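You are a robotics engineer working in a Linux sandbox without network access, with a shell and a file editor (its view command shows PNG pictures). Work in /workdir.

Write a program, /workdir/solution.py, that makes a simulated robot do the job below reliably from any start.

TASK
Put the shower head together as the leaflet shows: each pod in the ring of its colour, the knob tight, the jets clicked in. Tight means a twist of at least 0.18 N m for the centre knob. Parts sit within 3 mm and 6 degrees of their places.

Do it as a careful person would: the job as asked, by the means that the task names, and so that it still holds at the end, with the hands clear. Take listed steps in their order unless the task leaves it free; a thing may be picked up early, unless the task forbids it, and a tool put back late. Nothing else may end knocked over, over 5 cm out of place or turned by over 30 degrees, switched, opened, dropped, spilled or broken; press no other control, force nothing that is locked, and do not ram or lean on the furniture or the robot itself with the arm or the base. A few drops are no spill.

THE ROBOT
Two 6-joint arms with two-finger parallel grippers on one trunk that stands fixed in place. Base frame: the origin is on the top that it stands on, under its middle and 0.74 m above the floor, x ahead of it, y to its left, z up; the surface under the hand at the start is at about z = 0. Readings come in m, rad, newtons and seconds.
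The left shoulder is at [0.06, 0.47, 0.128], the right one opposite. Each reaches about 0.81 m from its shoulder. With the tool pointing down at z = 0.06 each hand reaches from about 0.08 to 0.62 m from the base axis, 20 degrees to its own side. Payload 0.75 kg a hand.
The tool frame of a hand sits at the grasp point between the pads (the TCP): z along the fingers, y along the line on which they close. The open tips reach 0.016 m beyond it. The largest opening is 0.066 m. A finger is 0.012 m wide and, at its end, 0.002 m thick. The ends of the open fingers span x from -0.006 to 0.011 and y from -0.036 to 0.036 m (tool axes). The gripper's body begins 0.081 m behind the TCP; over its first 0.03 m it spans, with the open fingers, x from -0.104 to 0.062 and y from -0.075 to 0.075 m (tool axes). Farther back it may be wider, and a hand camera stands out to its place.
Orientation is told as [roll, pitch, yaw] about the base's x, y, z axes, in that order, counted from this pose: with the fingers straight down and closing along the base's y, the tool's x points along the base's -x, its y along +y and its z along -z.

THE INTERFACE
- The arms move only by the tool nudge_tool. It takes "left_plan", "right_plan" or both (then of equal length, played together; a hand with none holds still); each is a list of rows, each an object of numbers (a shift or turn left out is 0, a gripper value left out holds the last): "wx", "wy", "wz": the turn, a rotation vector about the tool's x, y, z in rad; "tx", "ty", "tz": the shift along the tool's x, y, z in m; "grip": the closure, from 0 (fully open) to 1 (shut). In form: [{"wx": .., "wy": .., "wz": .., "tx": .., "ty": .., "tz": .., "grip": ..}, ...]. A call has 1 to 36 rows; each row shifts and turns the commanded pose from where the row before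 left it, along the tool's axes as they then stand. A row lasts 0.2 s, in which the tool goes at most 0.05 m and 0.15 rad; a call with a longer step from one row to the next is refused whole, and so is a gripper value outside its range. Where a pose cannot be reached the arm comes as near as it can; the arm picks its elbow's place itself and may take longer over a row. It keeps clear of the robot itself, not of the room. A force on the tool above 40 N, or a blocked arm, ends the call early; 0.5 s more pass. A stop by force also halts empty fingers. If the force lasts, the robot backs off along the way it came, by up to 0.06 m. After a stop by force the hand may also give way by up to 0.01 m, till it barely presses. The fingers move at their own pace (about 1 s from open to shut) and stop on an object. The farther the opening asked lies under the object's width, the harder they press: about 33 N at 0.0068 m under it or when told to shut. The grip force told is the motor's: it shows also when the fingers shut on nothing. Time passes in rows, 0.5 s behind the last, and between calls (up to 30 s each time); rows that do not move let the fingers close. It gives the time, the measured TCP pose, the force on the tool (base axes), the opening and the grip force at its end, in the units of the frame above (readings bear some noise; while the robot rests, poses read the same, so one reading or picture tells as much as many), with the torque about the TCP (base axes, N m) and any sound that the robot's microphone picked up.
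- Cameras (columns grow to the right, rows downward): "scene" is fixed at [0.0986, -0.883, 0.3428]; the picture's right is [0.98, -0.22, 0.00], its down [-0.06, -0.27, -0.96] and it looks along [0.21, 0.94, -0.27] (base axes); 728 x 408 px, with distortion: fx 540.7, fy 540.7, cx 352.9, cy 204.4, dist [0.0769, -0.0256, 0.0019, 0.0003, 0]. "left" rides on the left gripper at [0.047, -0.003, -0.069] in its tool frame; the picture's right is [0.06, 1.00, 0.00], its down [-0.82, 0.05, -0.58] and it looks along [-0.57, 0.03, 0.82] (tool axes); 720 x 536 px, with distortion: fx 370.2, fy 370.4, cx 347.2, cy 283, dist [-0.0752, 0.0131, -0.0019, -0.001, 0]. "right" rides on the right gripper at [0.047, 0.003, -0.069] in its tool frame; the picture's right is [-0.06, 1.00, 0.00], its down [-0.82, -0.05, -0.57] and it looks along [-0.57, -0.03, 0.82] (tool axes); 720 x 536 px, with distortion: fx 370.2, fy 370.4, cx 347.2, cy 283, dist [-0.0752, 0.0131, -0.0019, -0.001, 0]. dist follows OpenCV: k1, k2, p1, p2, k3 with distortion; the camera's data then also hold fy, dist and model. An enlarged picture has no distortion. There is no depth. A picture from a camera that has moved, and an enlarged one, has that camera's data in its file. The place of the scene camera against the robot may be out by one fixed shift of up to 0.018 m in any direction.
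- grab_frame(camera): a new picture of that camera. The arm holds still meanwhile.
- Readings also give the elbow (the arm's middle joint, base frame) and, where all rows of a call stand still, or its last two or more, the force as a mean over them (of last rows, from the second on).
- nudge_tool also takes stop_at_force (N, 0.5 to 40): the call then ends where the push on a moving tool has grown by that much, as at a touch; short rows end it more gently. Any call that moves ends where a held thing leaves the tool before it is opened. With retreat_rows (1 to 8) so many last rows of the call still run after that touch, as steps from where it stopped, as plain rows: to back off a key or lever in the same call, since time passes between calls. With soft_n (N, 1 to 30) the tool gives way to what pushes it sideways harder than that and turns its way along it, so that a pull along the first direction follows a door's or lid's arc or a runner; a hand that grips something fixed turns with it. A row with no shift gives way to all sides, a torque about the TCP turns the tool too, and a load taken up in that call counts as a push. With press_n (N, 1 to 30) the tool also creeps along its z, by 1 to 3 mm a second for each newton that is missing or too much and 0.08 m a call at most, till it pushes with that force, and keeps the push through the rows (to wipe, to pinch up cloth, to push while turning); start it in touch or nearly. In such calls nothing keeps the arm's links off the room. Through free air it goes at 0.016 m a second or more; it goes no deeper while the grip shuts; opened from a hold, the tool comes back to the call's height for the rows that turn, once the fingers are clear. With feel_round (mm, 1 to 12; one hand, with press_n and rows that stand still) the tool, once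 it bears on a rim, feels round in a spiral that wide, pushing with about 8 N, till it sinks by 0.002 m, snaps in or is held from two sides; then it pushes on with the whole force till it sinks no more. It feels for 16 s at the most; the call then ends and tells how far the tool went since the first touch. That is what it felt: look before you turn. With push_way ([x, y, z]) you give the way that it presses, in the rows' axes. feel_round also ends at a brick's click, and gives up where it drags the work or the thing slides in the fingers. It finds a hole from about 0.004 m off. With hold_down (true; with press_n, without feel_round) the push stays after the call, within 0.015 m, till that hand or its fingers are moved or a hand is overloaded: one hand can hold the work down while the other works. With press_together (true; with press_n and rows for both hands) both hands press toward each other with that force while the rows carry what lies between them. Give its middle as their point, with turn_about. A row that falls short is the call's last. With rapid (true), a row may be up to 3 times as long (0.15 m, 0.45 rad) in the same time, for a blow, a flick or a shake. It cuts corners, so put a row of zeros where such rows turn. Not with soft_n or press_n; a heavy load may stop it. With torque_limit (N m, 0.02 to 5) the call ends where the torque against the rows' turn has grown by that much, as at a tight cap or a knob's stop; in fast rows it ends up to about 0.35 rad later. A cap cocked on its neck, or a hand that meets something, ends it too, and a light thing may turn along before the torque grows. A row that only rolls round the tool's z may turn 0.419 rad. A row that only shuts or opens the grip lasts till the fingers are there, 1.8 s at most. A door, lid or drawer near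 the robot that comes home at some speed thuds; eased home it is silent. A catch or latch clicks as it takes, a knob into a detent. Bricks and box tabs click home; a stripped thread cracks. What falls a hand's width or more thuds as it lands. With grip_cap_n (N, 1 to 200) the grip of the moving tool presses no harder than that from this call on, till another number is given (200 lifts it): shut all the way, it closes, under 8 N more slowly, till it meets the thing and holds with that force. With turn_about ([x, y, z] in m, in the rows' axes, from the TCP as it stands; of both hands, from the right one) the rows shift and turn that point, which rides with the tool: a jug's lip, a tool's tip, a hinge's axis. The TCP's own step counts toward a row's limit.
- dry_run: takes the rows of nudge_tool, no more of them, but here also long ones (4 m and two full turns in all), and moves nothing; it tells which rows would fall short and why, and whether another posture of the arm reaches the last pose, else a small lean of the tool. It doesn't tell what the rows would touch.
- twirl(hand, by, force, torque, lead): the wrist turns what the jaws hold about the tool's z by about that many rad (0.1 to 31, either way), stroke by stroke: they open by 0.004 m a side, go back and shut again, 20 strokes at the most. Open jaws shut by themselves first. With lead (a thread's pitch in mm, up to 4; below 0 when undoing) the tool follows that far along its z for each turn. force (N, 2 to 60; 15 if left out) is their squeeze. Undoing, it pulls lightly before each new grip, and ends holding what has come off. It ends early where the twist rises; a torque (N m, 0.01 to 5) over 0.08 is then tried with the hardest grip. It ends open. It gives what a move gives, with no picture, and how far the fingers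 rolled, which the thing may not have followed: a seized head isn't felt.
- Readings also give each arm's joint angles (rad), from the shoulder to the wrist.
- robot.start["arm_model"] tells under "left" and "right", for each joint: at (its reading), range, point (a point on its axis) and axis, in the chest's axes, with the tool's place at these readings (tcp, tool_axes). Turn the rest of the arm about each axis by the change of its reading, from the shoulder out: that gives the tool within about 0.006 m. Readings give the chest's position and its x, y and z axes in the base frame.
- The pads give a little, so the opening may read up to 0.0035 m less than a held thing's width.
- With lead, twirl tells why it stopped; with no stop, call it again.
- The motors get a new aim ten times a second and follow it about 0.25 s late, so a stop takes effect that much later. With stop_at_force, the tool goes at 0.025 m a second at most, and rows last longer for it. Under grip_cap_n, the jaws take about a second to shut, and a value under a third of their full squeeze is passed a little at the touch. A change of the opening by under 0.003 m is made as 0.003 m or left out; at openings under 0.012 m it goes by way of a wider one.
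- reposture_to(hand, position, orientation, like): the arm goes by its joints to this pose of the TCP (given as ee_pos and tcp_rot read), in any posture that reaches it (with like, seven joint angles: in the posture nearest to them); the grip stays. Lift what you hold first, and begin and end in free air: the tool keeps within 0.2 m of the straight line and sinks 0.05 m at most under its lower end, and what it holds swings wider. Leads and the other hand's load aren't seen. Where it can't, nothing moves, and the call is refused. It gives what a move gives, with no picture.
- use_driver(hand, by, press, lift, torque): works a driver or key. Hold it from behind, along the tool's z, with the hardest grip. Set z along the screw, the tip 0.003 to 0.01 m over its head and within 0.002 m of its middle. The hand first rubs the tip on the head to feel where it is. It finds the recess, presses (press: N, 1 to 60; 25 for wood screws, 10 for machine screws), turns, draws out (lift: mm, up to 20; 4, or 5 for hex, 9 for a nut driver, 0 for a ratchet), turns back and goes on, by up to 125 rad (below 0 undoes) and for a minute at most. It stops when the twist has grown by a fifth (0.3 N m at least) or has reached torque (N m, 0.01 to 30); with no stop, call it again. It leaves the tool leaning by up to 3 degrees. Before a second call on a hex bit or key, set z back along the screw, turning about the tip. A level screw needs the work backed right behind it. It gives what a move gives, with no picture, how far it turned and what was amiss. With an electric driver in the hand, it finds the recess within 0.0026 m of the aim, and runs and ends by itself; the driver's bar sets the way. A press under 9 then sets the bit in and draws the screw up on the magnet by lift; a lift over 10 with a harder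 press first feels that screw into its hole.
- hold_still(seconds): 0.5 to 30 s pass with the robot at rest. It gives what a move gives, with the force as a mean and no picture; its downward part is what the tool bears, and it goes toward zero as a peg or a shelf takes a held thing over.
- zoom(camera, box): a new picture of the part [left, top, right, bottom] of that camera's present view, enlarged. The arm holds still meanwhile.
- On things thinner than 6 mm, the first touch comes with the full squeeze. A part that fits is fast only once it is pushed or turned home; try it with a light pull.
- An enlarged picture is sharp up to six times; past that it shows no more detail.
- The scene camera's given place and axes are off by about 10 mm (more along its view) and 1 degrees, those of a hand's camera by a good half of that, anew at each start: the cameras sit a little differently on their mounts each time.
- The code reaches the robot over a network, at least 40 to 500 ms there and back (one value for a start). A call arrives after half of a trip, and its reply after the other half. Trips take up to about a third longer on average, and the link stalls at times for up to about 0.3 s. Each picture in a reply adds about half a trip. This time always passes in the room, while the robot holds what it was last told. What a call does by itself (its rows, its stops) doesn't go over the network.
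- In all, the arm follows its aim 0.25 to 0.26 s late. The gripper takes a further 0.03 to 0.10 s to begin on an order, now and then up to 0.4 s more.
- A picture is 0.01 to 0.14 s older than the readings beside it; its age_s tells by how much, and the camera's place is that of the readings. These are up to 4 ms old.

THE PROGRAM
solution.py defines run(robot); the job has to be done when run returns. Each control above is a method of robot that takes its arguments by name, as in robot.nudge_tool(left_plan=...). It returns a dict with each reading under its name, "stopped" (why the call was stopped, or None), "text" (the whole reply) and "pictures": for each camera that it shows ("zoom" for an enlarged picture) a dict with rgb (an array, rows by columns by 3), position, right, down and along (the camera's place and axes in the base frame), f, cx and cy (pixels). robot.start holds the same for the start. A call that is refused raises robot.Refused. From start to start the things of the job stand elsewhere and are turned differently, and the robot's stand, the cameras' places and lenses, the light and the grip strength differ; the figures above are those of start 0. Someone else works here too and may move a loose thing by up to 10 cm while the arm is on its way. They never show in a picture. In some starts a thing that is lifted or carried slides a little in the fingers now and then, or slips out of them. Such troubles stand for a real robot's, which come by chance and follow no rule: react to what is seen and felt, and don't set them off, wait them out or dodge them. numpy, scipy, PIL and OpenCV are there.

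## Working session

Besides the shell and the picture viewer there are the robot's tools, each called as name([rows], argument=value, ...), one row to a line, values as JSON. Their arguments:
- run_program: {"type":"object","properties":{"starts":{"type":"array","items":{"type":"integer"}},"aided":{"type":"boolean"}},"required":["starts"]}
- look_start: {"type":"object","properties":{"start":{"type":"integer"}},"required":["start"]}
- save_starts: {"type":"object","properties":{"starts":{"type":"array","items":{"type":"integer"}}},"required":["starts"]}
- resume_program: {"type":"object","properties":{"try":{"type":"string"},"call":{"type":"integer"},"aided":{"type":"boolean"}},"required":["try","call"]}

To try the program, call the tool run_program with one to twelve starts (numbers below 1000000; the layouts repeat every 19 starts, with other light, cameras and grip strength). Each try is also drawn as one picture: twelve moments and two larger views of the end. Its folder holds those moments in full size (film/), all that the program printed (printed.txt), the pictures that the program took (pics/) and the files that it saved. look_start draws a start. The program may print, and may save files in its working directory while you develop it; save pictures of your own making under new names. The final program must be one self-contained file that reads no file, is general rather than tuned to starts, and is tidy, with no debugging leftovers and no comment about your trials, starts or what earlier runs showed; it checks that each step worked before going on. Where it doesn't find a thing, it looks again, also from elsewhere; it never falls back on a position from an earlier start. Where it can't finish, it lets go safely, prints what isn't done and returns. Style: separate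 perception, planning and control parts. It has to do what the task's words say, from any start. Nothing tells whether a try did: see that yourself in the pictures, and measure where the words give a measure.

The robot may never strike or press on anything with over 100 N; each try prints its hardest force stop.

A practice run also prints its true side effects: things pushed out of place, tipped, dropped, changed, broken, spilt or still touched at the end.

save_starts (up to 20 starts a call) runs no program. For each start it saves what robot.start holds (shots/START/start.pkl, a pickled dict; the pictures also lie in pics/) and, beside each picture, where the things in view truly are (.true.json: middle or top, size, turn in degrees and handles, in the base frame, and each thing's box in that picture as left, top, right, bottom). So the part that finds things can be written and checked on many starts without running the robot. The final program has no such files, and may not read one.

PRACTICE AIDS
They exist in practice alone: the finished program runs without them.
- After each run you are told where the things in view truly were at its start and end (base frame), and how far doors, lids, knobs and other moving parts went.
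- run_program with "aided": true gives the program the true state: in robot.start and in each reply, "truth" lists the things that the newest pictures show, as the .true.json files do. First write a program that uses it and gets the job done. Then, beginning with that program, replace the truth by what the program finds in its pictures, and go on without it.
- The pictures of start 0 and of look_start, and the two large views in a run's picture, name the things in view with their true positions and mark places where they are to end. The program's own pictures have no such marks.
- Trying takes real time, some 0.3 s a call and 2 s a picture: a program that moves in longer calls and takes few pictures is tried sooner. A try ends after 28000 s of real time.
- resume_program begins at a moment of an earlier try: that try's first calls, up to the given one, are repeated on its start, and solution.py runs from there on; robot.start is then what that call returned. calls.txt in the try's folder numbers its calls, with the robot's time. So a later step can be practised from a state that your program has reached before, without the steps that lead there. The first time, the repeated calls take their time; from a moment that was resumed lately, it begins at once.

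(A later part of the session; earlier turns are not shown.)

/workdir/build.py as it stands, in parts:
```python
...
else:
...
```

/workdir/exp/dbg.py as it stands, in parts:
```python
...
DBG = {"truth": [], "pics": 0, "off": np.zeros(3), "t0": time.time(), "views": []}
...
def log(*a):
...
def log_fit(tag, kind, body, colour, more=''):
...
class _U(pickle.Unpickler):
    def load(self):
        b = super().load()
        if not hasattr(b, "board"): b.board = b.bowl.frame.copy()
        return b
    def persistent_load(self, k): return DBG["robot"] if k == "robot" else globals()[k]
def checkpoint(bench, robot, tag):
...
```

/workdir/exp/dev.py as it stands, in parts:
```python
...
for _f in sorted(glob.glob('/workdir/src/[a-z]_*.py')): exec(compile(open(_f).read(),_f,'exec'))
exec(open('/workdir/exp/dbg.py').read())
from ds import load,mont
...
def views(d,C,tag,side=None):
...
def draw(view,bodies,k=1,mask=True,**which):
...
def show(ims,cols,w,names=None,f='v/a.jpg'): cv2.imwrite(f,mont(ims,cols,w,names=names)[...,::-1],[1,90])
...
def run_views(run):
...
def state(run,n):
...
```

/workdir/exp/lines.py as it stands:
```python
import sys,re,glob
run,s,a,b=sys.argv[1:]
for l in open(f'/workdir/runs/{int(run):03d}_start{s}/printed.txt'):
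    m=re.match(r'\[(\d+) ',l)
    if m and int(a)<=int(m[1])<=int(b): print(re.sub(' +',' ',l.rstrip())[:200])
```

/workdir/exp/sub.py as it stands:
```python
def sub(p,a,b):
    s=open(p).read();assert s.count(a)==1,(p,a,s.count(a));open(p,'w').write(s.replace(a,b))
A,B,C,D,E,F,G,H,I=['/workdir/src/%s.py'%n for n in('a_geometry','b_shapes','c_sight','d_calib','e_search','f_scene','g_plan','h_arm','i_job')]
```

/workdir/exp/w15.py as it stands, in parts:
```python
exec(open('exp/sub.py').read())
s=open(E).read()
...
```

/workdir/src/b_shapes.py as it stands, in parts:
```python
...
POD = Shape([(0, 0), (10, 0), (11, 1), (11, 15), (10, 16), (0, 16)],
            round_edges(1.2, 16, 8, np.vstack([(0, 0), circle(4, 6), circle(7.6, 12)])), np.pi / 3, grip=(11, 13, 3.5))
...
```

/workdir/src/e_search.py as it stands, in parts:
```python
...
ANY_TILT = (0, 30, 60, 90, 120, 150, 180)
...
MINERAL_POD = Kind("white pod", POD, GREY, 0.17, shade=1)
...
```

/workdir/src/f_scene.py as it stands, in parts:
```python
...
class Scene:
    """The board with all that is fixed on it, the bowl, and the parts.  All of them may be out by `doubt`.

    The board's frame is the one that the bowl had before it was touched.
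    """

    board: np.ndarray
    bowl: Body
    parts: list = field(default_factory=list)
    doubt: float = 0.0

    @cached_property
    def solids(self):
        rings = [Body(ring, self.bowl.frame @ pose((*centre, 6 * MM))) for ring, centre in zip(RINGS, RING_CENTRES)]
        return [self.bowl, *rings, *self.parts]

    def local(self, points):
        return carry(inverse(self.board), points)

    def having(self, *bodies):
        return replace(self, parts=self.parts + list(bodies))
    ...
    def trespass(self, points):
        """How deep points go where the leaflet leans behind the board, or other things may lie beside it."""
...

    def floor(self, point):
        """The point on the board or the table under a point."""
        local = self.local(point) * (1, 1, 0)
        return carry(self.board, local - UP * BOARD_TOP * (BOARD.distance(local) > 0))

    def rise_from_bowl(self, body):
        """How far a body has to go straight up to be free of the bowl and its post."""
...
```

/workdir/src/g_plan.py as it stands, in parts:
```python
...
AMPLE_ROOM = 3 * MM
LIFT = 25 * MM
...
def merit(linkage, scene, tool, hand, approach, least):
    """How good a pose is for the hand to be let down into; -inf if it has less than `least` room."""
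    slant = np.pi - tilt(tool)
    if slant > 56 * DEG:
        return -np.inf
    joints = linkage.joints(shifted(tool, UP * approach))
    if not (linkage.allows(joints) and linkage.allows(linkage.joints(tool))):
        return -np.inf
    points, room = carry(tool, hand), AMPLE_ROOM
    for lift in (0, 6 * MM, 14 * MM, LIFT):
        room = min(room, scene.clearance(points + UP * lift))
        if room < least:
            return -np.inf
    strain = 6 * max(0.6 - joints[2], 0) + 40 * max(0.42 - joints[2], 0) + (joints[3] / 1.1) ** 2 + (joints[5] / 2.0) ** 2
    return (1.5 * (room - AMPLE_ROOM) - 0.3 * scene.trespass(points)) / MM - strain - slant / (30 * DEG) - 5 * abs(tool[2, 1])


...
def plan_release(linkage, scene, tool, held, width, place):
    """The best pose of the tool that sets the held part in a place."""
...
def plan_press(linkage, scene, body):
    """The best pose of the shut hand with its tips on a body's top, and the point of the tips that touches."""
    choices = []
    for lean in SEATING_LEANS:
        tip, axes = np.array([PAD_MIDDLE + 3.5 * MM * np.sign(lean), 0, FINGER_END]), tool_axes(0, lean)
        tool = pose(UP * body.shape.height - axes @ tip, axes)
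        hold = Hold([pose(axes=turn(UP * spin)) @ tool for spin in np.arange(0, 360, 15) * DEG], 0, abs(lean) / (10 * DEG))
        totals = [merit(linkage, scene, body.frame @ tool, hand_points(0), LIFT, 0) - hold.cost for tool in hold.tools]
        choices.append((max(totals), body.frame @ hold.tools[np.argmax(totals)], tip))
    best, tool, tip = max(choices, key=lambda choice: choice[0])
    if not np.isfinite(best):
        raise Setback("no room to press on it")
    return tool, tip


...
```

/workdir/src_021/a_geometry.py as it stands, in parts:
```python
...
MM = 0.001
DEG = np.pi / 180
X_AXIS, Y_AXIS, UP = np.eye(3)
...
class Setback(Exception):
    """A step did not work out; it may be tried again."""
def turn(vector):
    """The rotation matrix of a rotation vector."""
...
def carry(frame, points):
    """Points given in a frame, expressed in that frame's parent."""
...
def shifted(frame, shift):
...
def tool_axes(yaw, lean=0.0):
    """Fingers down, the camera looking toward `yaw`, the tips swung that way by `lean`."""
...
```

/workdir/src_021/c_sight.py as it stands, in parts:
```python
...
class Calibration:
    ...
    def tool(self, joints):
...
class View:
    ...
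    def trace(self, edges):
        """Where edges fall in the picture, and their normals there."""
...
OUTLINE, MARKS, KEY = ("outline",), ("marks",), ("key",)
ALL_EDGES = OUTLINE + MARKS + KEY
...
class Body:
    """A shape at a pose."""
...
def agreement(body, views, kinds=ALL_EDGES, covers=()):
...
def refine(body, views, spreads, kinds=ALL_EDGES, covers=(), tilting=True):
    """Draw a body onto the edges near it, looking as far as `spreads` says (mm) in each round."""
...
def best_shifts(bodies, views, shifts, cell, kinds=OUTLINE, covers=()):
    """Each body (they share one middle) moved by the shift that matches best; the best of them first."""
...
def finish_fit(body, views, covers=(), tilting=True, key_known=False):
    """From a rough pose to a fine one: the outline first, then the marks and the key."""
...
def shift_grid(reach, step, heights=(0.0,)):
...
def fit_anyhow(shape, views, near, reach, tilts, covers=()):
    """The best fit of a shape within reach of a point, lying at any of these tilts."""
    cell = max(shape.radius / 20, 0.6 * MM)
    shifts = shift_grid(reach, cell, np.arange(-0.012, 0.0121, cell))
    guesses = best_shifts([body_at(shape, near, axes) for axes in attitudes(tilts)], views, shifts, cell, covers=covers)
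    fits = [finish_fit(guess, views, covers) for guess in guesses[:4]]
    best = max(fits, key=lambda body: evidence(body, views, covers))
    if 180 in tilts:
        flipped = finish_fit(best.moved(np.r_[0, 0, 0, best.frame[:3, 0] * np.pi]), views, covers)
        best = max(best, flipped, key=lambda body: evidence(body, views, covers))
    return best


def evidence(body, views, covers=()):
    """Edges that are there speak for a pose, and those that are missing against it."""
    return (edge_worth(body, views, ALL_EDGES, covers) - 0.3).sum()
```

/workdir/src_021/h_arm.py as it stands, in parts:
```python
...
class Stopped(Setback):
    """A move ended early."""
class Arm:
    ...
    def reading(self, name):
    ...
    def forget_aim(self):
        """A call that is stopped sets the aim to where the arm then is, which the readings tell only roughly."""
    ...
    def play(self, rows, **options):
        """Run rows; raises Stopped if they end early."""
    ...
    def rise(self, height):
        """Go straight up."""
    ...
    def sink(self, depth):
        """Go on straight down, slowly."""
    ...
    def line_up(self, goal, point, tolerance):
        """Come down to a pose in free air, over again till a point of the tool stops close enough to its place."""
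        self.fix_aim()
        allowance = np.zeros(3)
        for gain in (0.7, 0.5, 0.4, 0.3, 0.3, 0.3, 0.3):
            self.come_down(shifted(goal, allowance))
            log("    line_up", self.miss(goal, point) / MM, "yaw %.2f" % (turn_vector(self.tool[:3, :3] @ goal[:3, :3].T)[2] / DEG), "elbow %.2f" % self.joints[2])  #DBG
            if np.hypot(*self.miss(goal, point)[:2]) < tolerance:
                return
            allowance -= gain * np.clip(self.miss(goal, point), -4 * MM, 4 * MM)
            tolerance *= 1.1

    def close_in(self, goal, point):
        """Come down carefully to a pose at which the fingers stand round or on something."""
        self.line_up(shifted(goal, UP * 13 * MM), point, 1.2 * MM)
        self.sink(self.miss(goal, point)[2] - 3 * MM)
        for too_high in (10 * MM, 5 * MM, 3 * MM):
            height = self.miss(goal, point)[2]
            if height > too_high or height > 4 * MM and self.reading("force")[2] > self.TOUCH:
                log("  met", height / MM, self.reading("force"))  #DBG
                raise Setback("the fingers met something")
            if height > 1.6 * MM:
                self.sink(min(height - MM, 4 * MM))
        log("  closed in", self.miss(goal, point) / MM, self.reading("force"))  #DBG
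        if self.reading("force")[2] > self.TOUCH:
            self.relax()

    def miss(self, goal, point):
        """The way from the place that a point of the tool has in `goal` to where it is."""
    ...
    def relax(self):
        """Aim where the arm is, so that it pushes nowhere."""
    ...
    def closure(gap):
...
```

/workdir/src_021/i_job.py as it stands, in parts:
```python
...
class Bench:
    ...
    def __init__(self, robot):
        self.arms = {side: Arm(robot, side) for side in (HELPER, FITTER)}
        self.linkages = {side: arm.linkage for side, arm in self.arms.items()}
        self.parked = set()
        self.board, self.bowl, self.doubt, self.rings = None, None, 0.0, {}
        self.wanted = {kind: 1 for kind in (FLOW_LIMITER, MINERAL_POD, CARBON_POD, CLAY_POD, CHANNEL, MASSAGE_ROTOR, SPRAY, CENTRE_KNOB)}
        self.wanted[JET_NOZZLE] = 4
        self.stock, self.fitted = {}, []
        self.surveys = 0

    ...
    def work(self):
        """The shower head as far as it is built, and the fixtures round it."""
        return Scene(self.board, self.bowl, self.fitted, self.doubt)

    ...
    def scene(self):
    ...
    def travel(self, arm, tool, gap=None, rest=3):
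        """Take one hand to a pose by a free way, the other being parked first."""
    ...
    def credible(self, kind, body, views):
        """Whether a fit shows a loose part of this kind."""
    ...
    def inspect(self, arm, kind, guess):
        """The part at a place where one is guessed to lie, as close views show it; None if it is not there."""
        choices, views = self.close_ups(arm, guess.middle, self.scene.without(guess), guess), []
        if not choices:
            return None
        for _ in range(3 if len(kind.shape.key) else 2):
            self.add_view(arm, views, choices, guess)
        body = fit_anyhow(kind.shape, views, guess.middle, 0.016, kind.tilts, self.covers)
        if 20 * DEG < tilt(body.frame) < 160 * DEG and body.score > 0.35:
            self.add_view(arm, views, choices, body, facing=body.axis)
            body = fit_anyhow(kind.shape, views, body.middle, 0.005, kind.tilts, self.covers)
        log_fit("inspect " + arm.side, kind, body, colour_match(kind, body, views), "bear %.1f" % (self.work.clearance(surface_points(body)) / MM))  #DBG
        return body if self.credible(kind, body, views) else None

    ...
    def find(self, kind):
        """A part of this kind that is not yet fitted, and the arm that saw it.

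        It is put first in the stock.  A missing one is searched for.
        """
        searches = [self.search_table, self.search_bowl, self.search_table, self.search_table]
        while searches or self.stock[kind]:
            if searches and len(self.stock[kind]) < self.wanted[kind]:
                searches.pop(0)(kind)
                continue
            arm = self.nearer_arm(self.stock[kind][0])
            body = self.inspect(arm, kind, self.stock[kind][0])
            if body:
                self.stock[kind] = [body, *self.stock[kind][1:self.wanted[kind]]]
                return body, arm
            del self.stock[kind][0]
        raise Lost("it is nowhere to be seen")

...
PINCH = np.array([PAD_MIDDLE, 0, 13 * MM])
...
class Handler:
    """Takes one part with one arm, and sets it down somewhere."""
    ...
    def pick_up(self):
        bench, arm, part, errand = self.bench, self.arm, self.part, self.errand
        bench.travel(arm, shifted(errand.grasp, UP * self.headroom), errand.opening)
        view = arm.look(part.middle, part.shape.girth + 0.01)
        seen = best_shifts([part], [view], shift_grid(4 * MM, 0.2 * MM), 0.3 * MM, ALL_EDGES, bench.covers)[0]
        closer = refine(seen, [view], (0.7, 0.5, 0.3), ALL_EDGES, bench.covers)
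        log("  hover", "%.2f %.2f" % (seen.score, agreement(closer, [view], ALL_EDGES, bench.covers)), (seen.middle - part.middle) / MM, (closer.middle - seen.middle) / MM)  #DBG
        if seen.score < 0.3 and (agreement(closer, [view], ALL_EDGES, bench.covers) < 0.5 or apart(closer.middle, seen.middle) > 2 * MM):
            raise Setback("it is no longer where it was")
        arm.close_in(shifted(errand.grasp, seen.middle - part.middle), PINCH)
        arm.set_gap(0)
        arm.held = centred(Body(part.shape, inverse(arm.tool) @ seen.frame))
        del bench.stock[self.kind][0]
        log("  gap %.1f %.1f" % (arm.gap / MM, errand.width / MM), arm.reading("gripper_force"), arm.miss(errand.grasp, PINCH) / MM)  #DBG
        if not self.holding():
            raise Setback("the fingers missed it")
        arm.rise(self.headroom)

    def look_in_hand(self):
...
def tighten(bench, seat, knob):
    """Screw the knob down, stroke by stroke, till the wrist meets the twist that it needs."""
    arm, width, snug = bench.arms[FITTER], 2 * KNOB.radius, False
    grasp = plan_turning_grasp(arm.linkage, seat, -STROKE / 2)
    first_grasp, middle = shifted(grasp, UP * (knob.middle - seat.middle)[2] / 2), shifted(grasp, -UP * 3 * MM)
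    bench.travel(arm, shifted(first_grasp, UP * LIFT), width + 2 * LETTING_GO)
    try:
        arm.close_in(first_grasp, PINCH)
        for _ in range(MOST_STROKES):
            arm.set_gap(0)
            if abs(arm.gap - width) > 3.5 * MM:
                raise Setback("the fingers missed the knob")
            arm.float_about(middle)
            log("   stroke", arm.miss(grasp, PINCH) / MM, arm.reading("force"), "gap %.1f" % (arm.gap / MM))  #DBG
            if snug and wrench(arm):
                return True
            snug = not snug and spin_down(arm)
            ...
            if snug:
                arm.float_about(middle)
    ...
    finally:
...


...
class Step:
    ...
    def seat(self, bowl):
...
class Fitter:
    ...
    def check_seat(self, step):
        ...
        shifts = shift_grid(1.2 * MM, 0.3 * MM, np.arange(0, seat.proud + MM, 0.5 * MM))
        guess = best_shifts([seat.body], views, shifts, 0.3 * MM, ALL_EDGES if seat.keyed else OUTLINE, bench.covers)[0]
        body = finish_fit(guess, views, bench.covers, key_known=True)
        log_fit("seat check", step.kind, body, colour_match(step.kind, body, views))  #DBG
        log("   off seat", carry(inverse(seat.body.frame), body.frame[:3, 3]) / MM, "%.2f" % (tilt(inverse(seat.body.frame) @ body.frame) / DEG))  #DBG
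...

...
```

View /workdir/v/a.jpg

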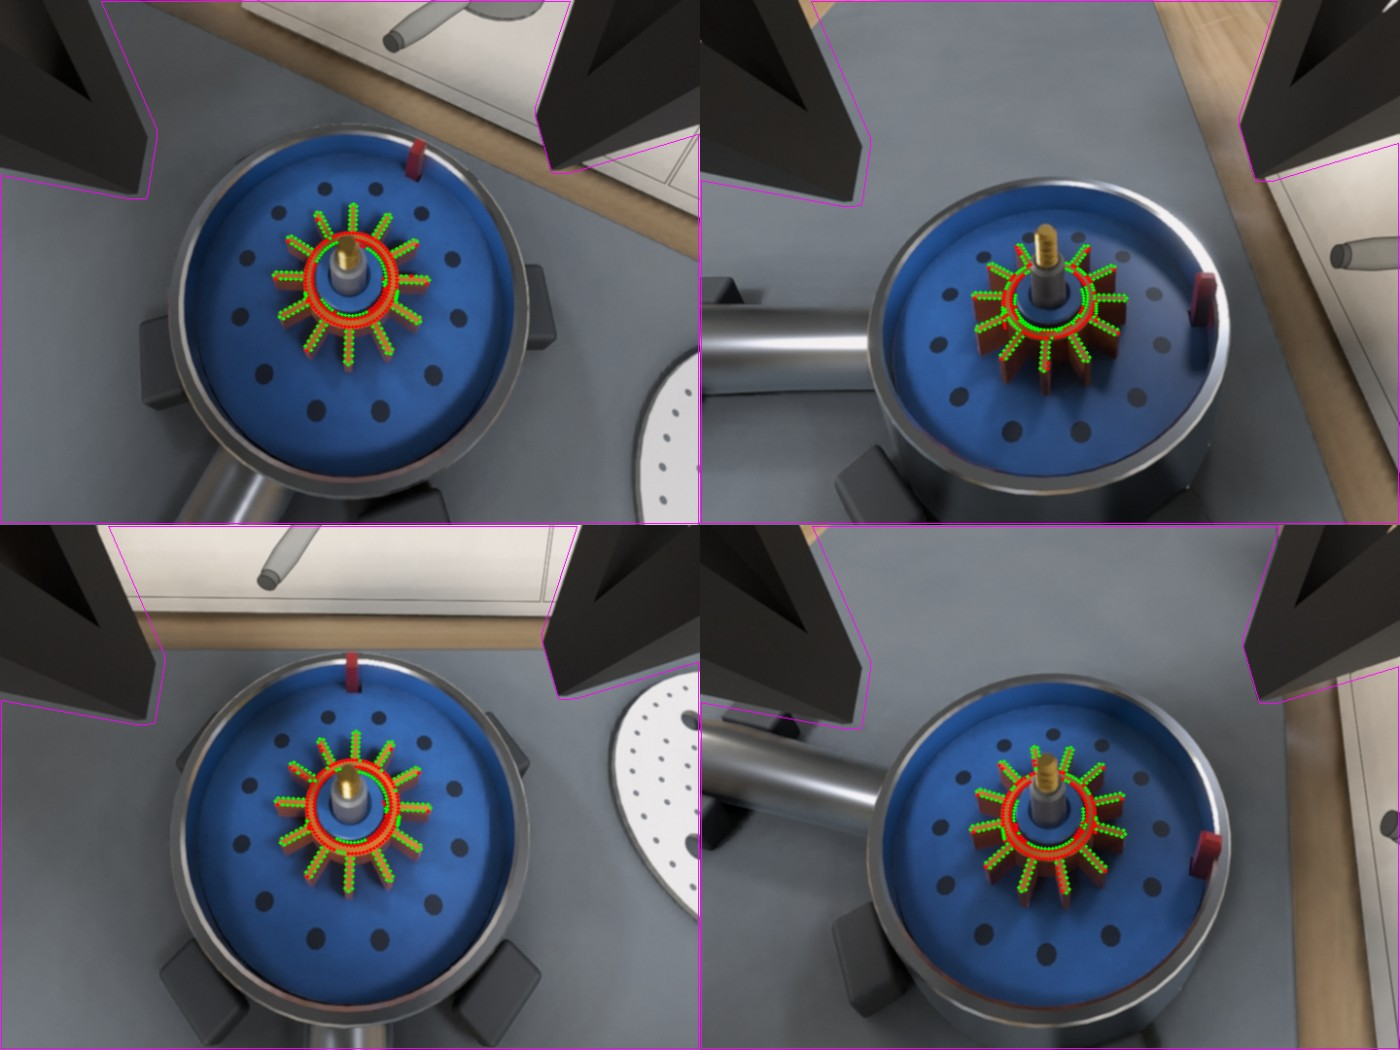

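```bash
cd /workdir; python - <<'E'
exec(open('exp/sub.py').read())
sub(C,'''def evidence(body, views, covers=()):''','''def fit_nearby(guess, views, shifts, covers=()):
    """The best fit from a guess that is about right but for one of these shifts; its tilt is once free, and once held at first."""
    guess = best_shifts([guess], views, shifts, 0.3 * MM, ALL_EDGES if len(guess.shape.key) else OUTLINE, covers)[0]
    free, held = (finish_fit(guess, views, covers, tilting, key_known=True) for tilting in (True, False))
    best = max(free, refine(held, views, (0.3, 0.3, 0.2), ALL_EDGES, covers), key=lambda body: evidence(body, views, covers))
    return Body(best.shape, best.frame, agreement(best, views, ALL_EDGES, covers))


def evidence(body, views, covers=()):''')
sub(I,'''        guess = best_shifts([seat.body], views, shifts, 0.3 * MM, ALL_EDGES if seat.keyed else OUTLINE, bench.covers)[0]
        body = finish_fit(guess, views, bench.covers, key_known=True)
''','''        body = fit_nearby(seat.body, views, shifts, bench.covers)
''')
sub(I,'''        log_fit("inspect " + arm.side''','''        if self.work.rise_from_bowl(guess) and not self.credible(kind, body, views):
            log_fit("  rather not", kind, body, 0)  #DBG
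            body = fit_nearby(guess, views, shift_grid(4 * MM, 0.4 * MM, np.arange(-4, 4.1, 0.5) * MM), self.covers)
        log_fit("inspect " + arm.side''')
# grasps tried in vain
sub(F,'''    The board's frame is the one that the bowl had before it was touched.
''','''    The board's frame is the one that the bowl had before it was touched.  `mishaps` are poses at which a grasp has failed.
''')
sub(F,'''    doubt: float = 0.0

''','''    doubt: float = 0.0
    mishaps: list = field(default_factory=list)

''')
sub(F,'''    def floor(self, point):''','''    def mishaps_near(self, tool):
        return sum(np.linalg.norm(other[:3, 3] - tool[:3, 3]) < 4 * MM and np.abs(other[:3, 1:3].T @ tool[:3, 1:3]).trace() > 2 * np.cos(8 * DEG)
                   for other in self.mishaps)

    def floor(self, point):''')
sub(G,'''    return (1.5 * (room - AMPLE_ROOM) - 0.3 * scene.trespass(points)) / MM - strain - slant / (30 * DEG) - 5 * abs(tool[2, 1])
''','''    risk = (1.5 * (AMPLE_ROOM - room) + 0.3 * scene.trespass(points)) / MM + 8 * scene.mishaps_near(tool)
    return -risk - strain - slant / (30 * DEG) - 5 * abs(tool[2, 1])
''')
sub(G,"PAD_MIDDLE + 3.5 * MM * np.sign(lean)","PAD_MIDDLE + 5.3 * MM * np.sign(lean)")
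sub(I,"        self.stock, self.fitted = {}, []\n","        self.stock, self.fitted, self.mishaps = {}, [], []\n")
sub(I,"self.fitted, self.doubt)","self.fitted, self.doubt, self.mishaps)")
sub(I,'''        arm.close_in(shifted(errand.grasp, seen.middle - part.middle), PINCH)
''','''        bench.mishaps.append(errand.grasp)
        tolerance = min((errand.opening - errand.width) / 5, 1.2 * MM)
        arm.close_in(shifted(errand.grasp, seen.middle - part.middle), PINCH, self.headroom - 12 * MM, tolerance)
''')
sub(I,'''            raise Setback("the fingers missed it")
''','''            raise Setback("the fingers missed it")
        bench.mishaps.clear()
''')
sub(I,"arm.close_in(first_grasp, PINCH)","arm.close_in(first_grasp, PINCH, 13 * MM, 1.2 * MM)")
sub(H,'''            if np.hypot(*self.miss(goal, point)[:2]) < tolerance:
''','''            if self.miss(goal, point)[2] > 8 * MM:
                self.relax()
                raise Setback("the hand met something")
            if np.hypot(*self.miss(goal, point)[:2]) < tolerance:
''')
sub(H,'''    def close_in(self, goal, point):
        """Come down carefully to a pose at which the fingers stand round or on something."""
        self.line_up(shifted(goal, UP * 13 * MM), point, 1.2 * MM)
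        self.sink(self.miss(goal, point)[2] - 3 * MM)
''','''    def close_in(self, goal, point, above, tolerance):
        """Line up so far `above` a pose at which the fingers stand round something, and come down to it carefully."""
        self.line_up(shifted(goal, UP * above), point, tolerance)
        while (height := self.miss(goal, point)[2]) > 17 * MM:
            self.sink(8 * MM)
            if self.miss(goal, point)[2] > height - 3 * MM:
                log("  met high", self.miss(goal, point) / MM, self.reading("force"))  #DBG
                raise Setback("the fingers met something")
        self.sink(height - 3 * MM)
''')
sub('/workdir/exp/dbg.py','''        return b
    def persistent_load''','''        if not hasattr(b, "mishaps"): b.mishaps = []
        return b
    def persistent_load''')
E
python --version
cat > /tmp/t.py <<'E'
exec(open('/workdir/exp/dev.py').read())
for lean in (10,-10):
    ax=tool_axes(0,lean*DEG);print(lean,[(x,round((ax@np.array([x,0,16]))[2],2)) for x in (-2.3,8.3)])
E
python /tmp/t.py; python exp/u11.py 21 46 54 | cut -c1-250
```

```text
Python 3.13.15
10 [(-2.3, np.float64(-15.36)), (8.3, np.float64(-17.2))]
-10 [(-2.3, np.float64(-16.16)), (8.3, np.float64(-14.32))]
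46 51  bowl [0.69 0.62] [ 0.05 0.1 -0.12] [ 0.02 -0.2 ] [0.73 0.68] heading -0.33 flow limiter 0.66 off seat [-0.4 0.39 0.1 ] 0.96 || old 0.66 [-0.5 0.46 0.1 ] 1.34 z 0.026
46 63  bowl [0.65 0.64] [-0.17 0.07 0.02] [-0.1 -0.06] [0.7 0.64] heading -0.41 white pod 0.67 off seat [-0.41 -0.13 0.26] 0.47 || old 0.67 [-0.39 -0.11 0.25] 0.47 z 0.026
46 87  bowl [0.68 0.64] [ 0.83 -0.58 -0.18] [-0.16 -0.08] [0.71 0.65] heading -0.54 black pod 0.70 off seat [-0.08 0.12 0.02] 0.73 || old 0.70 [-0.08 0.12 0.02] 0.73 z 0.026
46 99  bowl [0.65 0.63] [-0.12 -0.38 0.1 ] [-0.29 -0.35] [0.63 0.61] heading -0.84 brown pod 0.74 off seat [-0.05 -0.47 0.04] 0.47 || old 0.74 [-0.05 -0.47 0.04] 0.47 z 0.026
46 116  bowl [0.64 0.64] [0.92 0.85 0.18] [0.38 1.98] [0.52 0.36] heading -0.50 channel plate 0.74 off seat [0.2 0.32 0.42] 0.07 || old 0.74 [0.2 0.32 0.42] 0.07 z 0.042
46 123  bowl [0.62 0.66] [-0.11 0.26 -0.26] [ 0.15 -0.72] [0.54 0.55] heading -0.79 rotor 0.39 off seat [ 0.24 -1.76 1.91] 6.88 FAIL || old 0.39 [ 0.24 -1.76 1.91] 6.88 z 0.044
46 127  bowl [0.64 0.7 ] [ 0.09 0.05 -0.2 ] [ 0.1 -0.3] [0.53 0.56] heading -0.63 rotor 0.46 off seat [ 0.12 -0.8 0.83] 0.13 || old 0.36 [-0.22 -0.96 1.92] 4.04 z 0.044
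46 131  bowl [0.69 0.71] [ 0.18 0.15 -0.43] [-0.06 -0.31] [0.69 0.57] heading -0.60 rotor 0.52 off seat [-0.01 -0.77 0.59] 0.09 || old 0.52 [-0.01 -0.77 0.6 ] 0.09 z 0.044
46 139  bowl [0.58 0.53] [-0.26 -0.15 -0.05] [-0.28 0.79] [0.07 0.11] heading -0.61 spray plate 0.77 off seat [ 0.22 0.11] 0.07 || old 0.76 [-0. 0.22 0.11] 0.07 z 0.058
46 146  bowl [0.79 0.74] [-0.7 0.07 0.31] [0.39 0.33] [0.81 0.72] heading -1.31 centre knob 0.69 off seat [ 0.19 -0.22 5.97] 0.83 || old 0.69 [ 0.19 -0.21 5.96] 0.82 z 0.079
46 148  bowl [0.83 0.83] [-1.06 0.57 0.2 ] [0.82 0.84] [0.86 0.85] heading -0.48 centre knob 0.71 off seat [ 0.5 -0.26 -0.08] 0.79 || old 0.71 [ 0.5 -0.26 -0.09] 0.79 z 0.073
46 155  bowl [0.81 0.79] [ 0.23 -0.39 -0.17] [-0.34 -0.39] [0.8 0.79] heading -0.84 jet 0.60 off seat [0.42 0.48 0.88] 0.62 || old 0.60 [0.42 0.48 0.88] 0.62 z 0.06
46 157  bowl [0.81 0.82] [-0.28 0.14 0.19] [0.04 0.04] [0.8 0.85] heading -0.80 jet 0.63 off seat [0.41 0.02 0.02] 1.47 || old 0.63 [0.41 0.02 0.02] 1.47 z 0.059
46 173  bowl [0.82 0.8 ] [ 0.41 0.38 -0.13] [-0.02 -0.12] [0.82 0.81] heading -0.87 jet 0.67 off seat [0.08 0.16 0.14] 0.29 || old 0.67 [0.04 0.18 0.15] 0.36 z 0.059
46 175  bowl [0.81 0.78] [ 0.23 -0.05 -0.37] [-0.04 0.01] [0.82 0.79] heading -0.89 jet 0.70 off seat [ 0.23 -0.07 0.11] 0.47 || old 0.70 [ 0.23 -0.07 0.11] 0.47 z 0.059
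46 205  bowl [0.84 0.77] [0.06 0.08 0.25] [0.09 0.06] [0.83 0.77] heading -0.81 jet 0.67 off seat [0.29 0.31 1.32] 0.89 || old 0.67 [0.32 0.38 1.31] 1.16 z 0.06
46 207  bowl [0.83 0.77] [ 0.19 -0.07 0.08] [ 0.02 -0.07] [0.82 0.78] heading -0.83 jet 0.68 off seat [0.19 0.45 0.16] 1.61 || old 0.67 [0.23 0.73 0.15] 2.69 z 0.059
46 238  bowl [0.86 0.8 ] [ 0.26 -0.05 0.09] [-0.03 0.02] [0.86 0.81] heading -0.84 jet 0.69 off seat [-0.02 0.22 0.05] 0.34 || old 0.69 [-0.02 0.22 0.05] 0.34 z 0.059
46 240  bowl [0.81 0.84] [ 0.05 0.13 -0.01] [0.04 0.02] [0.82 0.83] heading -0.81 jet 0.65 off seat [0.02 0.14 0.07] 0.00 || old 0.65 [0.02 0.14 0.07] 0.00 z 0.059
54 56  bowl [0.76 0.72] [ 0.2 -0.02] [-0.09 -0.12] [0.8 0.69] heading -0.14 flow limiter 0.78 off seat [ 0.22 0.27 -0.03] 0.52 || old 0.78 [ 0.21 0.26 -0.03] 0.54 z 0.026
54 63  bowl [0.74 0.72] [-0.04 0.07 -0.15] [ -0.17] [0.76 0.7 ] heading -0.20 white pod 0.75 off seat [-0.85 -0.05 0.23] 0.79 || old 0.75 [-0.85 -0.05 0.23] 0.79 z 0.026
54 100  bowl [0.75 0.73] [-0.54 -0.55 0.05] [0.36 0.03] [0.76 0.73] heading 0.03 black pod 0.76 off seat [-0.44 -0.14 0.09] 0.59 || old 0.76 [-0.46 -0.12 0.1 ] 0.70 z 0.026
54 112  bowl [0.74 0.73] [ 0.04 -0.04 0.03] [-0.24 -0.18] [0.68 0.67] heading -0.18 brown pod 0.79 off seat [ 0.27 -0.24 0.05] 0.23 || old 0.79 [ 0.27 -0.24 0.05] 0.23 z 0.026
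54 129  bowl [0.75 0.74] [ 1.19 1.05 -0.05] [0.27 1.55] [0.64 0.39] heading 0.09 channel plate 0.82 off seat [0.22 0.24 0.4 ] 0.13 || old 0.82 [0.22 0.24 0.4 ] 0.14 z 0.042
54 139  bowl [0.8 0.74] [0.04 0.02 0.11] [-0.05 -3.81] [0.6 0.35] heading 0.00 rotor 0.64 off seat [0.83 0.41 0.25] 0.28 || old 0.64 [0.83 0.4 0.25] 0.28 z 0.044
54 147  bowl [0.65 0.53] [-0.06 -0.35 -0.02] [1.78 0.14] [0.13 0.12] heading 0.00 spray plate 0.88 off seat [-0.3 0.01 0.02] 0.04 || old 0.88 [-0.3 0.01 0.02] 0.04 z 0.058
54 154  bowl [0.87 0.84] [ 1.03 -0.04 -0.17] [-0.02 -0.14] [0.89 0.84] heading -1.01 centre knob 0.72 off seat [-0.33 -0.18 5.95] 0.27 || old 0.71 [-0.34 -0.18 5.95] 0.27 z 0.079
54 156  bowl [0.91 0.92] [ 0.18 -0.16 -0.03] [-0.08 -0.12] [0.93 0.94] heading -1.11 centre knob 0.67 off seat [-0.27 -0.11 0.01] 0.47 || old 0.67 [-0.27 -0.11 0.01] 0.47 z 0.073
54 163  bowl [0.93 0.89] [0.39 0.39 0.1 ] [0.25 0.33] [0.93 0.92] heading -0.82 jet 0.77 off seat [0.24 0.03 1.51] 0.31 || old 0.77 [0.25 0.01 1.51] 0.24 z 0.06
54 165  bowl [0.92 0.91] [-0.34 -0.11 0.21] [ -0.05] [0.93 0.94] heading -0.85 jet 0.74 off seat [-0.01 0.16 1.46] 0.33 || old 0.74 [-0.01 0.16 1.46] 0.33 z 0.06
54 169  bowl [0.92 0.89] [-0.06 -0.22 0.06] [-0.02 0.11] [0.93 0.91] heading -0.78 jet 0.77 off seat [0.12 0.05 1.55] 0.29 || old 0.77 [0.12 0.05 1.54] 0.28 z 0.06
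54 171  bowl [0.93 0.92] [-0.08 0.35 0.03] [ 0.01 -0.06] [0.93 0.94] heading -0.81 jet 0.74 off seat [-0.03 0.14 0.22] 0.56 || old 0.74 [-0.03 0.14 0.22] 0.56 z 0.059
54 178  bowl [0.94 0.88] [ 0.11 -0.02 ] [-0.27 -0.31] [0.94 0.91] heading -1.09 jet 0.79 off seat [0.19 0.36 1.41] 0.37 || old 0.79 [0.2 0.36 1.41] 0.37 z 0.06
54 180  bowl [0.93 0.92] [-0.04 0.05] [ 0.08 -0.01] [0.94 0.94] heading -1.06 jet 0.77 off seat [ 0.03 -0.06 0.24] 0.26 || old 0.77 [ 0.03 -0.06 0.24] 0.26 z 0.059
54 187  bowl [0.93 0.89] [ 0.26 -0.22 -0.05] [0.06 0.17] [0.94 0.91] heading -0.95 jet 0.80 off seat [ 0.07 -0.13 1.28] 1.05 || old 0.80 [ 0.11 -0.14 1.29] 1.14 z 0.06
54 189  bowl [0.93 0.91] [-0.64 -0.28 0.06] [0.07 ] [0.94 0.94] heading -0.92 jet 0.81 off seat [0.24 0.18 0.12] 1.14 || old 0.81 [0.29 0.18 0.12] 1.28 z 0.059
54 196  bowl [0.88 0.89] [ 0.34 0.3 -0.15] [0.45 0.37] [0.91 0.92] heading -0.51 jet 0.76 off seat [0.01 0.1 1.39] 0.27 || old 0.76 [0.01 0.1 1.39] 0.27 z 0.06
54 198  bowl [0.94 0.9 ] [ 0.08 -0.13 ] [-0.22 -0.14] [0.94 0.93] heading -0.70 jet 0.72 off seat [0.01 0.06 0.24] 0.25 || old 0.72 [0.02 0.07 0.24] 0.26 z 0.059
```

```bash
cd /workdir; python - <<'E'
exec(open('exp/sub.py').read())
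sub(C,'''    """The best fit from a guess that is about right but for one of these shifts; its tilt is once free, and once held at first."""
    guess = best_shifts([guess], views, shifts, 0.3 * MM, ALL_EDGES if len(guess.shape.key) else OUTLINE, covers)[0]
    free, held = (finish_fit(guess, views, covers, tilting, key_known=True) for tilting in (True, False))
    best = max(free, refine(held, views, (0.3, 0.3, 0.2), ALL_EDGES, covers), key=lambda body: evidence(body, views, covers))
''','''    """The best fit from a guess that is about right, as it is or but for one of these shifts."""
    moved = best_shifts([guess], views, shifts, 0.3 * MM, ALL_EDGES if len(guess.shape.key) else OUTLINE, covers)[0]
    fits = [finish_fit(moved, views, covers, key_known=True),
            refine(finish_fit(guess, views, covers, tilting=False, key_known=True), views, (0.3, 0.3, 0.2), ALL_EDGES, covers)]
    best = max(fits, key=lambda body: evidence(body, views, covers))
''')
sub(I,'''        searches = [self.search_table, self.search_bowl, self.search_table, self.search_table]
''','''        searches = [self.search_table, self.search_bowl, self.search_table, self.search_table]
        if any(self.work.rise_from_bowl(guess) for guess in self.stock[kind][:1]):
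            searches.insert(0, self.search_bowl)
''')
E
python exp/u11.py 21 46 | cut -c1-250 | grep "rotor\|jet\|knob"
cat > exp/u23.py <<'E'
exec(open('/workdir/exp/dev.py').read())
run='runs/021_start44';g=run_views(run);b=state(run,300)
print(b.fitted[0].middle)
import subprocess
print(subprocess.run('python exp/lines.py 21 44 262 400 | grep "inspect\|search\|SETB\|met"',shell=True,capture_output=True,text=True).stdout)
E
python exp/u23.py
```

```text
46 123  bowl [0.62 0.66] [-0.11 0.26 -0.26] [ 0.15 -0.72] [0.54 0.55] heading -0.79 rotor 0.51 off seat [ 0.12 -0.76 0.5 ] 0.14 || old 0.39 [ 0.24 -1.76 1.91] 6.88 z 0.044
46 127  bowl [0.64 0.7 ] [ 0.09 0.05 -0.2 ] [ 0.1 -0.3] [0.53 0.56] heading -0.63 rotor 0.46 off seat [ 0.12 -0.81 0.84] 0.18 || old 0.36 [-0.22 -0.96 1.92] 4.04 z 0.044
46 131  bowl [0.69 0.71] [ 0.18 0.15 -0.43] [-0.06 -0.31] [0.69 0.57] heading -0.60 rotor 0.52 off seat [-0.01 -0.77 0.59] 0.09 || old 0.52 [-0.01 -0.77 0.6 ] 0.09 z 0.044
46 146  bowl [0.79 0.74] [-0.7 0.07 0.31] [0.39 0.33] [0.81 0.72] heading -1.31 centre knob 0.69 off seat [ 0.19 -0.21 5.96] 0.82 || old 0.69 [ 0.19 -0.21 5.96] 0.82 z 0.079
46 148  bowl [0.83 0.83] [-1.06 0.57 0.2 ] [0.82 0.84] [0.86 0.85] heading -0.48 centre knob 0.71 off seat [ 0.5 -0.26 -0.09] 0.79 || old 0.71 [ 0.5 -0.26 -0.09] 0.79 z 0.073
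46 155  bowl [0.81 0.79] [ 0.23 -0.39 -0.17] [-0.34 -0.39] [0.8 0.79] heading -0.84 jet 0.61 off seat [0.45 0.37 0.89] 0.16 || old 0.60 [0.42 0.48 0.88] 0.62 z 0.06
46 157  bowl [0.81 0.82] [-0.28 0.14 0.19] [0.04 0.04] [0.8 0.85] heading -0.80 jet 0.63 off seat [0.41 0.02 0.02] 1.47 || old 0.63 [0.41 0.02 0.02] 1.47 z 0.059
46 173  bowl [0.82 0.8 ] [ 0.41 0.38 -0.13] [-0.02 -0.12] [0.82 0.81] heading -0.87 jet 0.67 off seat [0.07 0.16 0.15] 0.29 || old 0.67 [0.04 0.18 0.15] 0.36 z 0.059
46 175  bowl [0.81 0.78] [ 0.23 -0.05 -0.37] [-0.04 0.01] [0.82 0.79] heading -0.89 jet 0.70 off seat [ 0.23 -0.07 0.11] 0.47 || old 0.70 [ 0.23 -0.07 0.11] 0.47 z 0.059
46 205  bowl [0.84 0.77] [0.06 0.08 0.25] [0.09 0.06] [0.83 0.77] heading -0.81 jet 0.67 off seat [0.28 0.31 1.32] 0.90 || old 0.67 [0.32 0.38 1.31] 1.16 z 0.06
46 207  bowl [0.83 0.77] [ 0.19 -0.07 0.08] [ 0.02 -0.07] [0.82 0.78] heading -0.83 jet 0.68 off seat [0.19 0.45 0.16] 1.60 || old 0.67 [0.23 0.73 0.15] 2.69 z 0.059
46 238  bowl [0.86 0.8 ] [ 0.26 -0.05 0.09] [-0.03 0.02] [0.86 0.81] heading -0.84 jet 0.69 off seat [-0.02 0.22 0.05] 0.34 || old 0.69 [-0.02 0.22 0.05] 0.34 z 0.059
46 240  bowl [0.81 0.84] [ 0.05 0.13 -0.01] [0.04 0.02] [0.82 0.83] heading -0.81 jet 0.65 off seat [0.02 0.14 0.07] 0.00 || old 0.65 [0.02 0.14 0.07] 0.00 z 0.059
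[ 0.38 -0.07  0.03]
[262 p96] inspect left white pod score 0.18 col 0.29 [555.8 181.99 17.76] tilt 91.9 | truth off [157.8 265.99 -12.24] tilt 80 bear 6.8
[269 p99] search bowl [(np.float32(0.47), array([397.01, -84.18, 30.79]))]
[275 p102] inspect right white pod score 0.66 col 0.76 [397.06 -84.35 31.34] tilt 99.7 | truth off [-0.94 -0.35 1.34] tilt 80 bear 0.2
[279 p103] SETBACK stopped in row 30 (right hand): the force on the tool passed its limit at 42 N (the readings are from after the stop); the commanded pose is now the measured one
[289 p106] inspect right white pod score 0.56 col 0.75 [396.73 -84.04 31.68] tilt 80.6 | truth off [-1.27 -1.04 1.68] tilt 77 bear 0.5
[294 p107] met 11.862459478072518 [-0.1, 0.3, 9.1]
[294 p107] SETBACK the fingers met something
[303 p110] inspect right white pod score 0.52 col 0.74 [397.51 -83.15 31.52] tilt 98.4 | truth off [-1.49 -0.15 1.52] tilt 81 bear 0.4
[309 p111] met 12.052583090885895 [0.8, -1.4, 12.7]
[309 p111] SETBACK the fingers met something
[318 p114] inspect right white pod score 0.42 col 0.31 [413.76 -98.82 19.26] tilt 175.5 | truth off [ 14.76 -15.82 -10.74] tilt 76 bear -2.5
[363 p135] inspect left white pod score 0.17 col 0.34 [555.64 181.93 16.81] tilt 91.1 | truth off [156.64 264.93 -13.19] tilt 76 bear 6.0
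[370 p138] inspect right white pod score 0.36 col 0.77 [ 546.43 -228.04 7.03] tilt 93.1 | truth off [ 147.43 -145.04 -22.97] tilt 76 bear -5.7
[376 p141] search bowl [(np.float32(0.6), array([397.23, -83.65, 30.75]))]
[382 p144] inspect right white pod score 0.38 col 0.36 [415.57 -98.88 20.13] tilt 152.6 | truth off [ 16.57 -15.88 -9.87] tilt 76 bear -4.6
/workdir/exp/u23.py:5: SyntaxWarning: invalid escape sequence '\|'
  print(subprocess.run('python exp/lines.py 21 44 262 400 | grep "inspect\|search\|SETB\|met"',shell=True,capture_output=True,text=True).stdout)
```

```bash
cd /workdir; cat > exp/u23.py <<'E'
exec(open('/workdir/exp/dev.py').read())
run='runs/021_start44';g=run_views(run);b=state(run,300)
G=[fit_anyhow(POD,[g(k) for k in ks],np.array([.397,-.083,.0315]),.004,ANY_TILT,b.covers) for ks in ((108,109,110),(139,140,141))]
ims=[]
for guess,ks in zip(G,((112,113,114),(142,143,144))):
    V=[g(k) for k in ks];it=iter(V)
    b.close_ups=lambda *a,**k:[1];b.add_view=lambda arm,views,*a,**k:views.append(next(it))
    t=time.process_time();r=b.inspect(b.arms['right'],MINERAL_POD,guess);print(r is not None,time.process_time()-t)
    ims+=[draw(v,[r or guess],covers=b.covers) for v in V]
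show(ims,3,560)
E
python exp/u23.py
```

```text
[0 p0]   rather not white pod score 0.45 col 0.00 [413.86 -98.22  18.24] tilt 174.9  
[0 p0] inspect right white pod score 0.72 col 0.86 [397.28 -83.66  31.31] tilt 103.3  bear -0.2
True 3.2675557389999996
[0 p0]   rather not white pod score 0.39 col 0.00 [414.9  -98.54  17.21] tilt 174.6  
[0 p0] inspect right white pod score 0.59 col 0.84 [397.27 -83.61  31.32] tilt 103.1  bear -0.3
True 3.350225079000001
```

View /workdir/v/a.jpg

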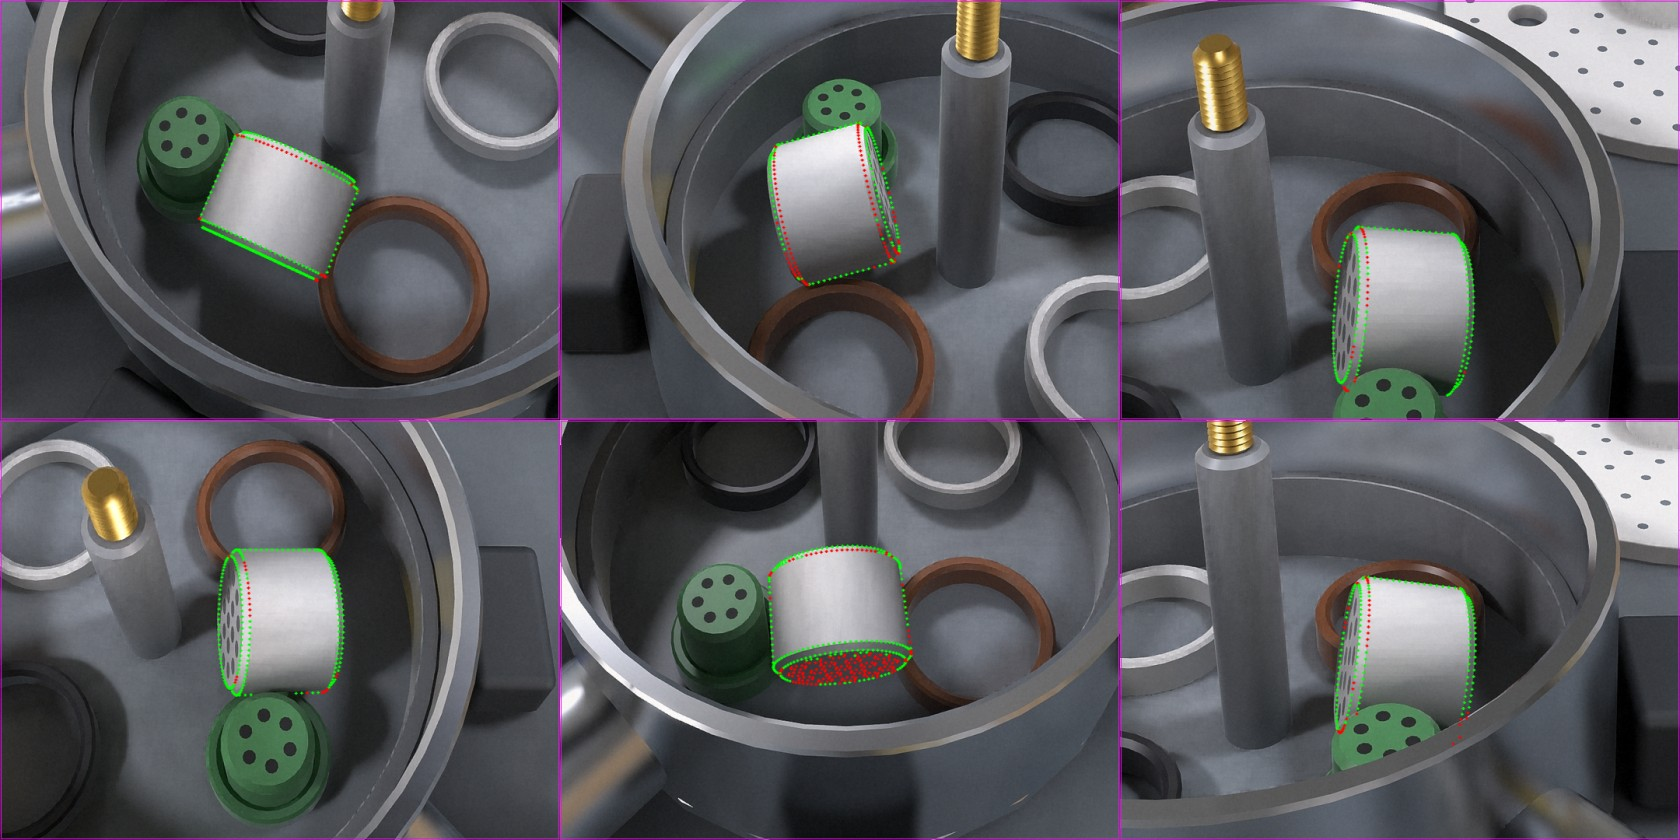

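```bash
cd /workdir; python - <<'E'
exec(open('exp/sub.py').read())
sub(C,'''    if 180 in tilts:
        flipped = finish_fit(best.moved(np.r_[0, 0, 0, best.frame[:3, 0] * np.pi]), views, covers)
        best = max(best, flipped, key=lambda body: evidence(body, views, covers))
    return best
''','''    return right_way_round(best, views, covers) if 180 in tilts else best


def right_way_round(body, views, covers=()):
    flipped = finish_fit(body.moved(np.r_[0, 0, 0, body.frame[:3, 0] * np.pi]), views, covers)
    return max(body, flipped, key=lambda choice: evidence(choice, views, covers))
''')
sub(I,'''np.arange(-4, 4.1, 0.5) * MM), self.covers)
''','''np.arange(-4, 4.1, 0.5) * MM), self.covers)
            body = right_way_round(body, views, self.covers) if 180 in kind.tilts else body
''')
E
python exp/u23.py
cat > exp/inject_bowl.py <<'E'
# practice only: let a carried part go over the bowl, to exercise the recovery code
_over = Handler.bring_over
def _faulty_over(self, place):
    arm, bench = self.arm, self.bench
    if "rng" not in DBG:
        DBG["rng"] = np.random.default_rng(int(abs(sum(arm.robot.start["right_ee_pos"]) * 1e5) + arm.robot.start["pictures"]["right"]["rgb"].sum()))
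        DBG["todo"] = list(DBG["rng"].permutation(4)[:3]) + [8 + DBG["rng"].integers(4)]
    rng = DBG["rng"]
    if place.gate and len(bench.fitted) in DBG["todo"]:
        DBG["todo"].remove(len(bench.fitted))
        release = plan_release(arm.linkage, bench.scene, arm.tool, arm.held, self.errand.width, place)
        here = place.body.middle - bench.hub
        there = turn(UP * rng.uniform(12, 40) * DEG * rng.choice([-1, 1])) @ here * rng.uniform(0.85, 1.1)
        bench.travel(arm, shifted(release, UP * (place.approach + 4 * MM) + (there - here) * (1, 1, 0)), rest=0)
        log("INJECTED DROP at", carry(arm.tool, arm.held.middle) / MM)
        arm.play([{"grip": arm.closure(arm.gap + 0.006)}, {"grip": 1.0}])
        arm.forget_aim()
        arm.rise(LIFT)
        raise Stopped("the held thing left the tool (injected)")
    return _over(self, place)
Handler.bring_over = _faulty_over
E
cp exp/inject_bowl.py exp/experiment.py; python build.py; df -h /workdir | tail -1
```

```text
[0 p0]   rather not white pod score 0.45 col 0.00 [413.86 -98.22  18.24] tilt 174.9  
[0 p0] inspect right white pod score 0.72 col 0.86 [397.28 -83.66  31.31] tilt 103.3  bear -0.2
True 3.5191139290000004
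[0 p0]   rather not white pod score 0.39 col 0.00 [414.9  -98.54  17.21] tilt 174.6  
[0 p0] inspect right white pod score 0.72 col 0.81 [397.46 -83.58  31.28] tilt 76.1  bear -0.4
True 3.516054219
2414 lines
/dev/vda        252G  4.7G   77G   6% /
```

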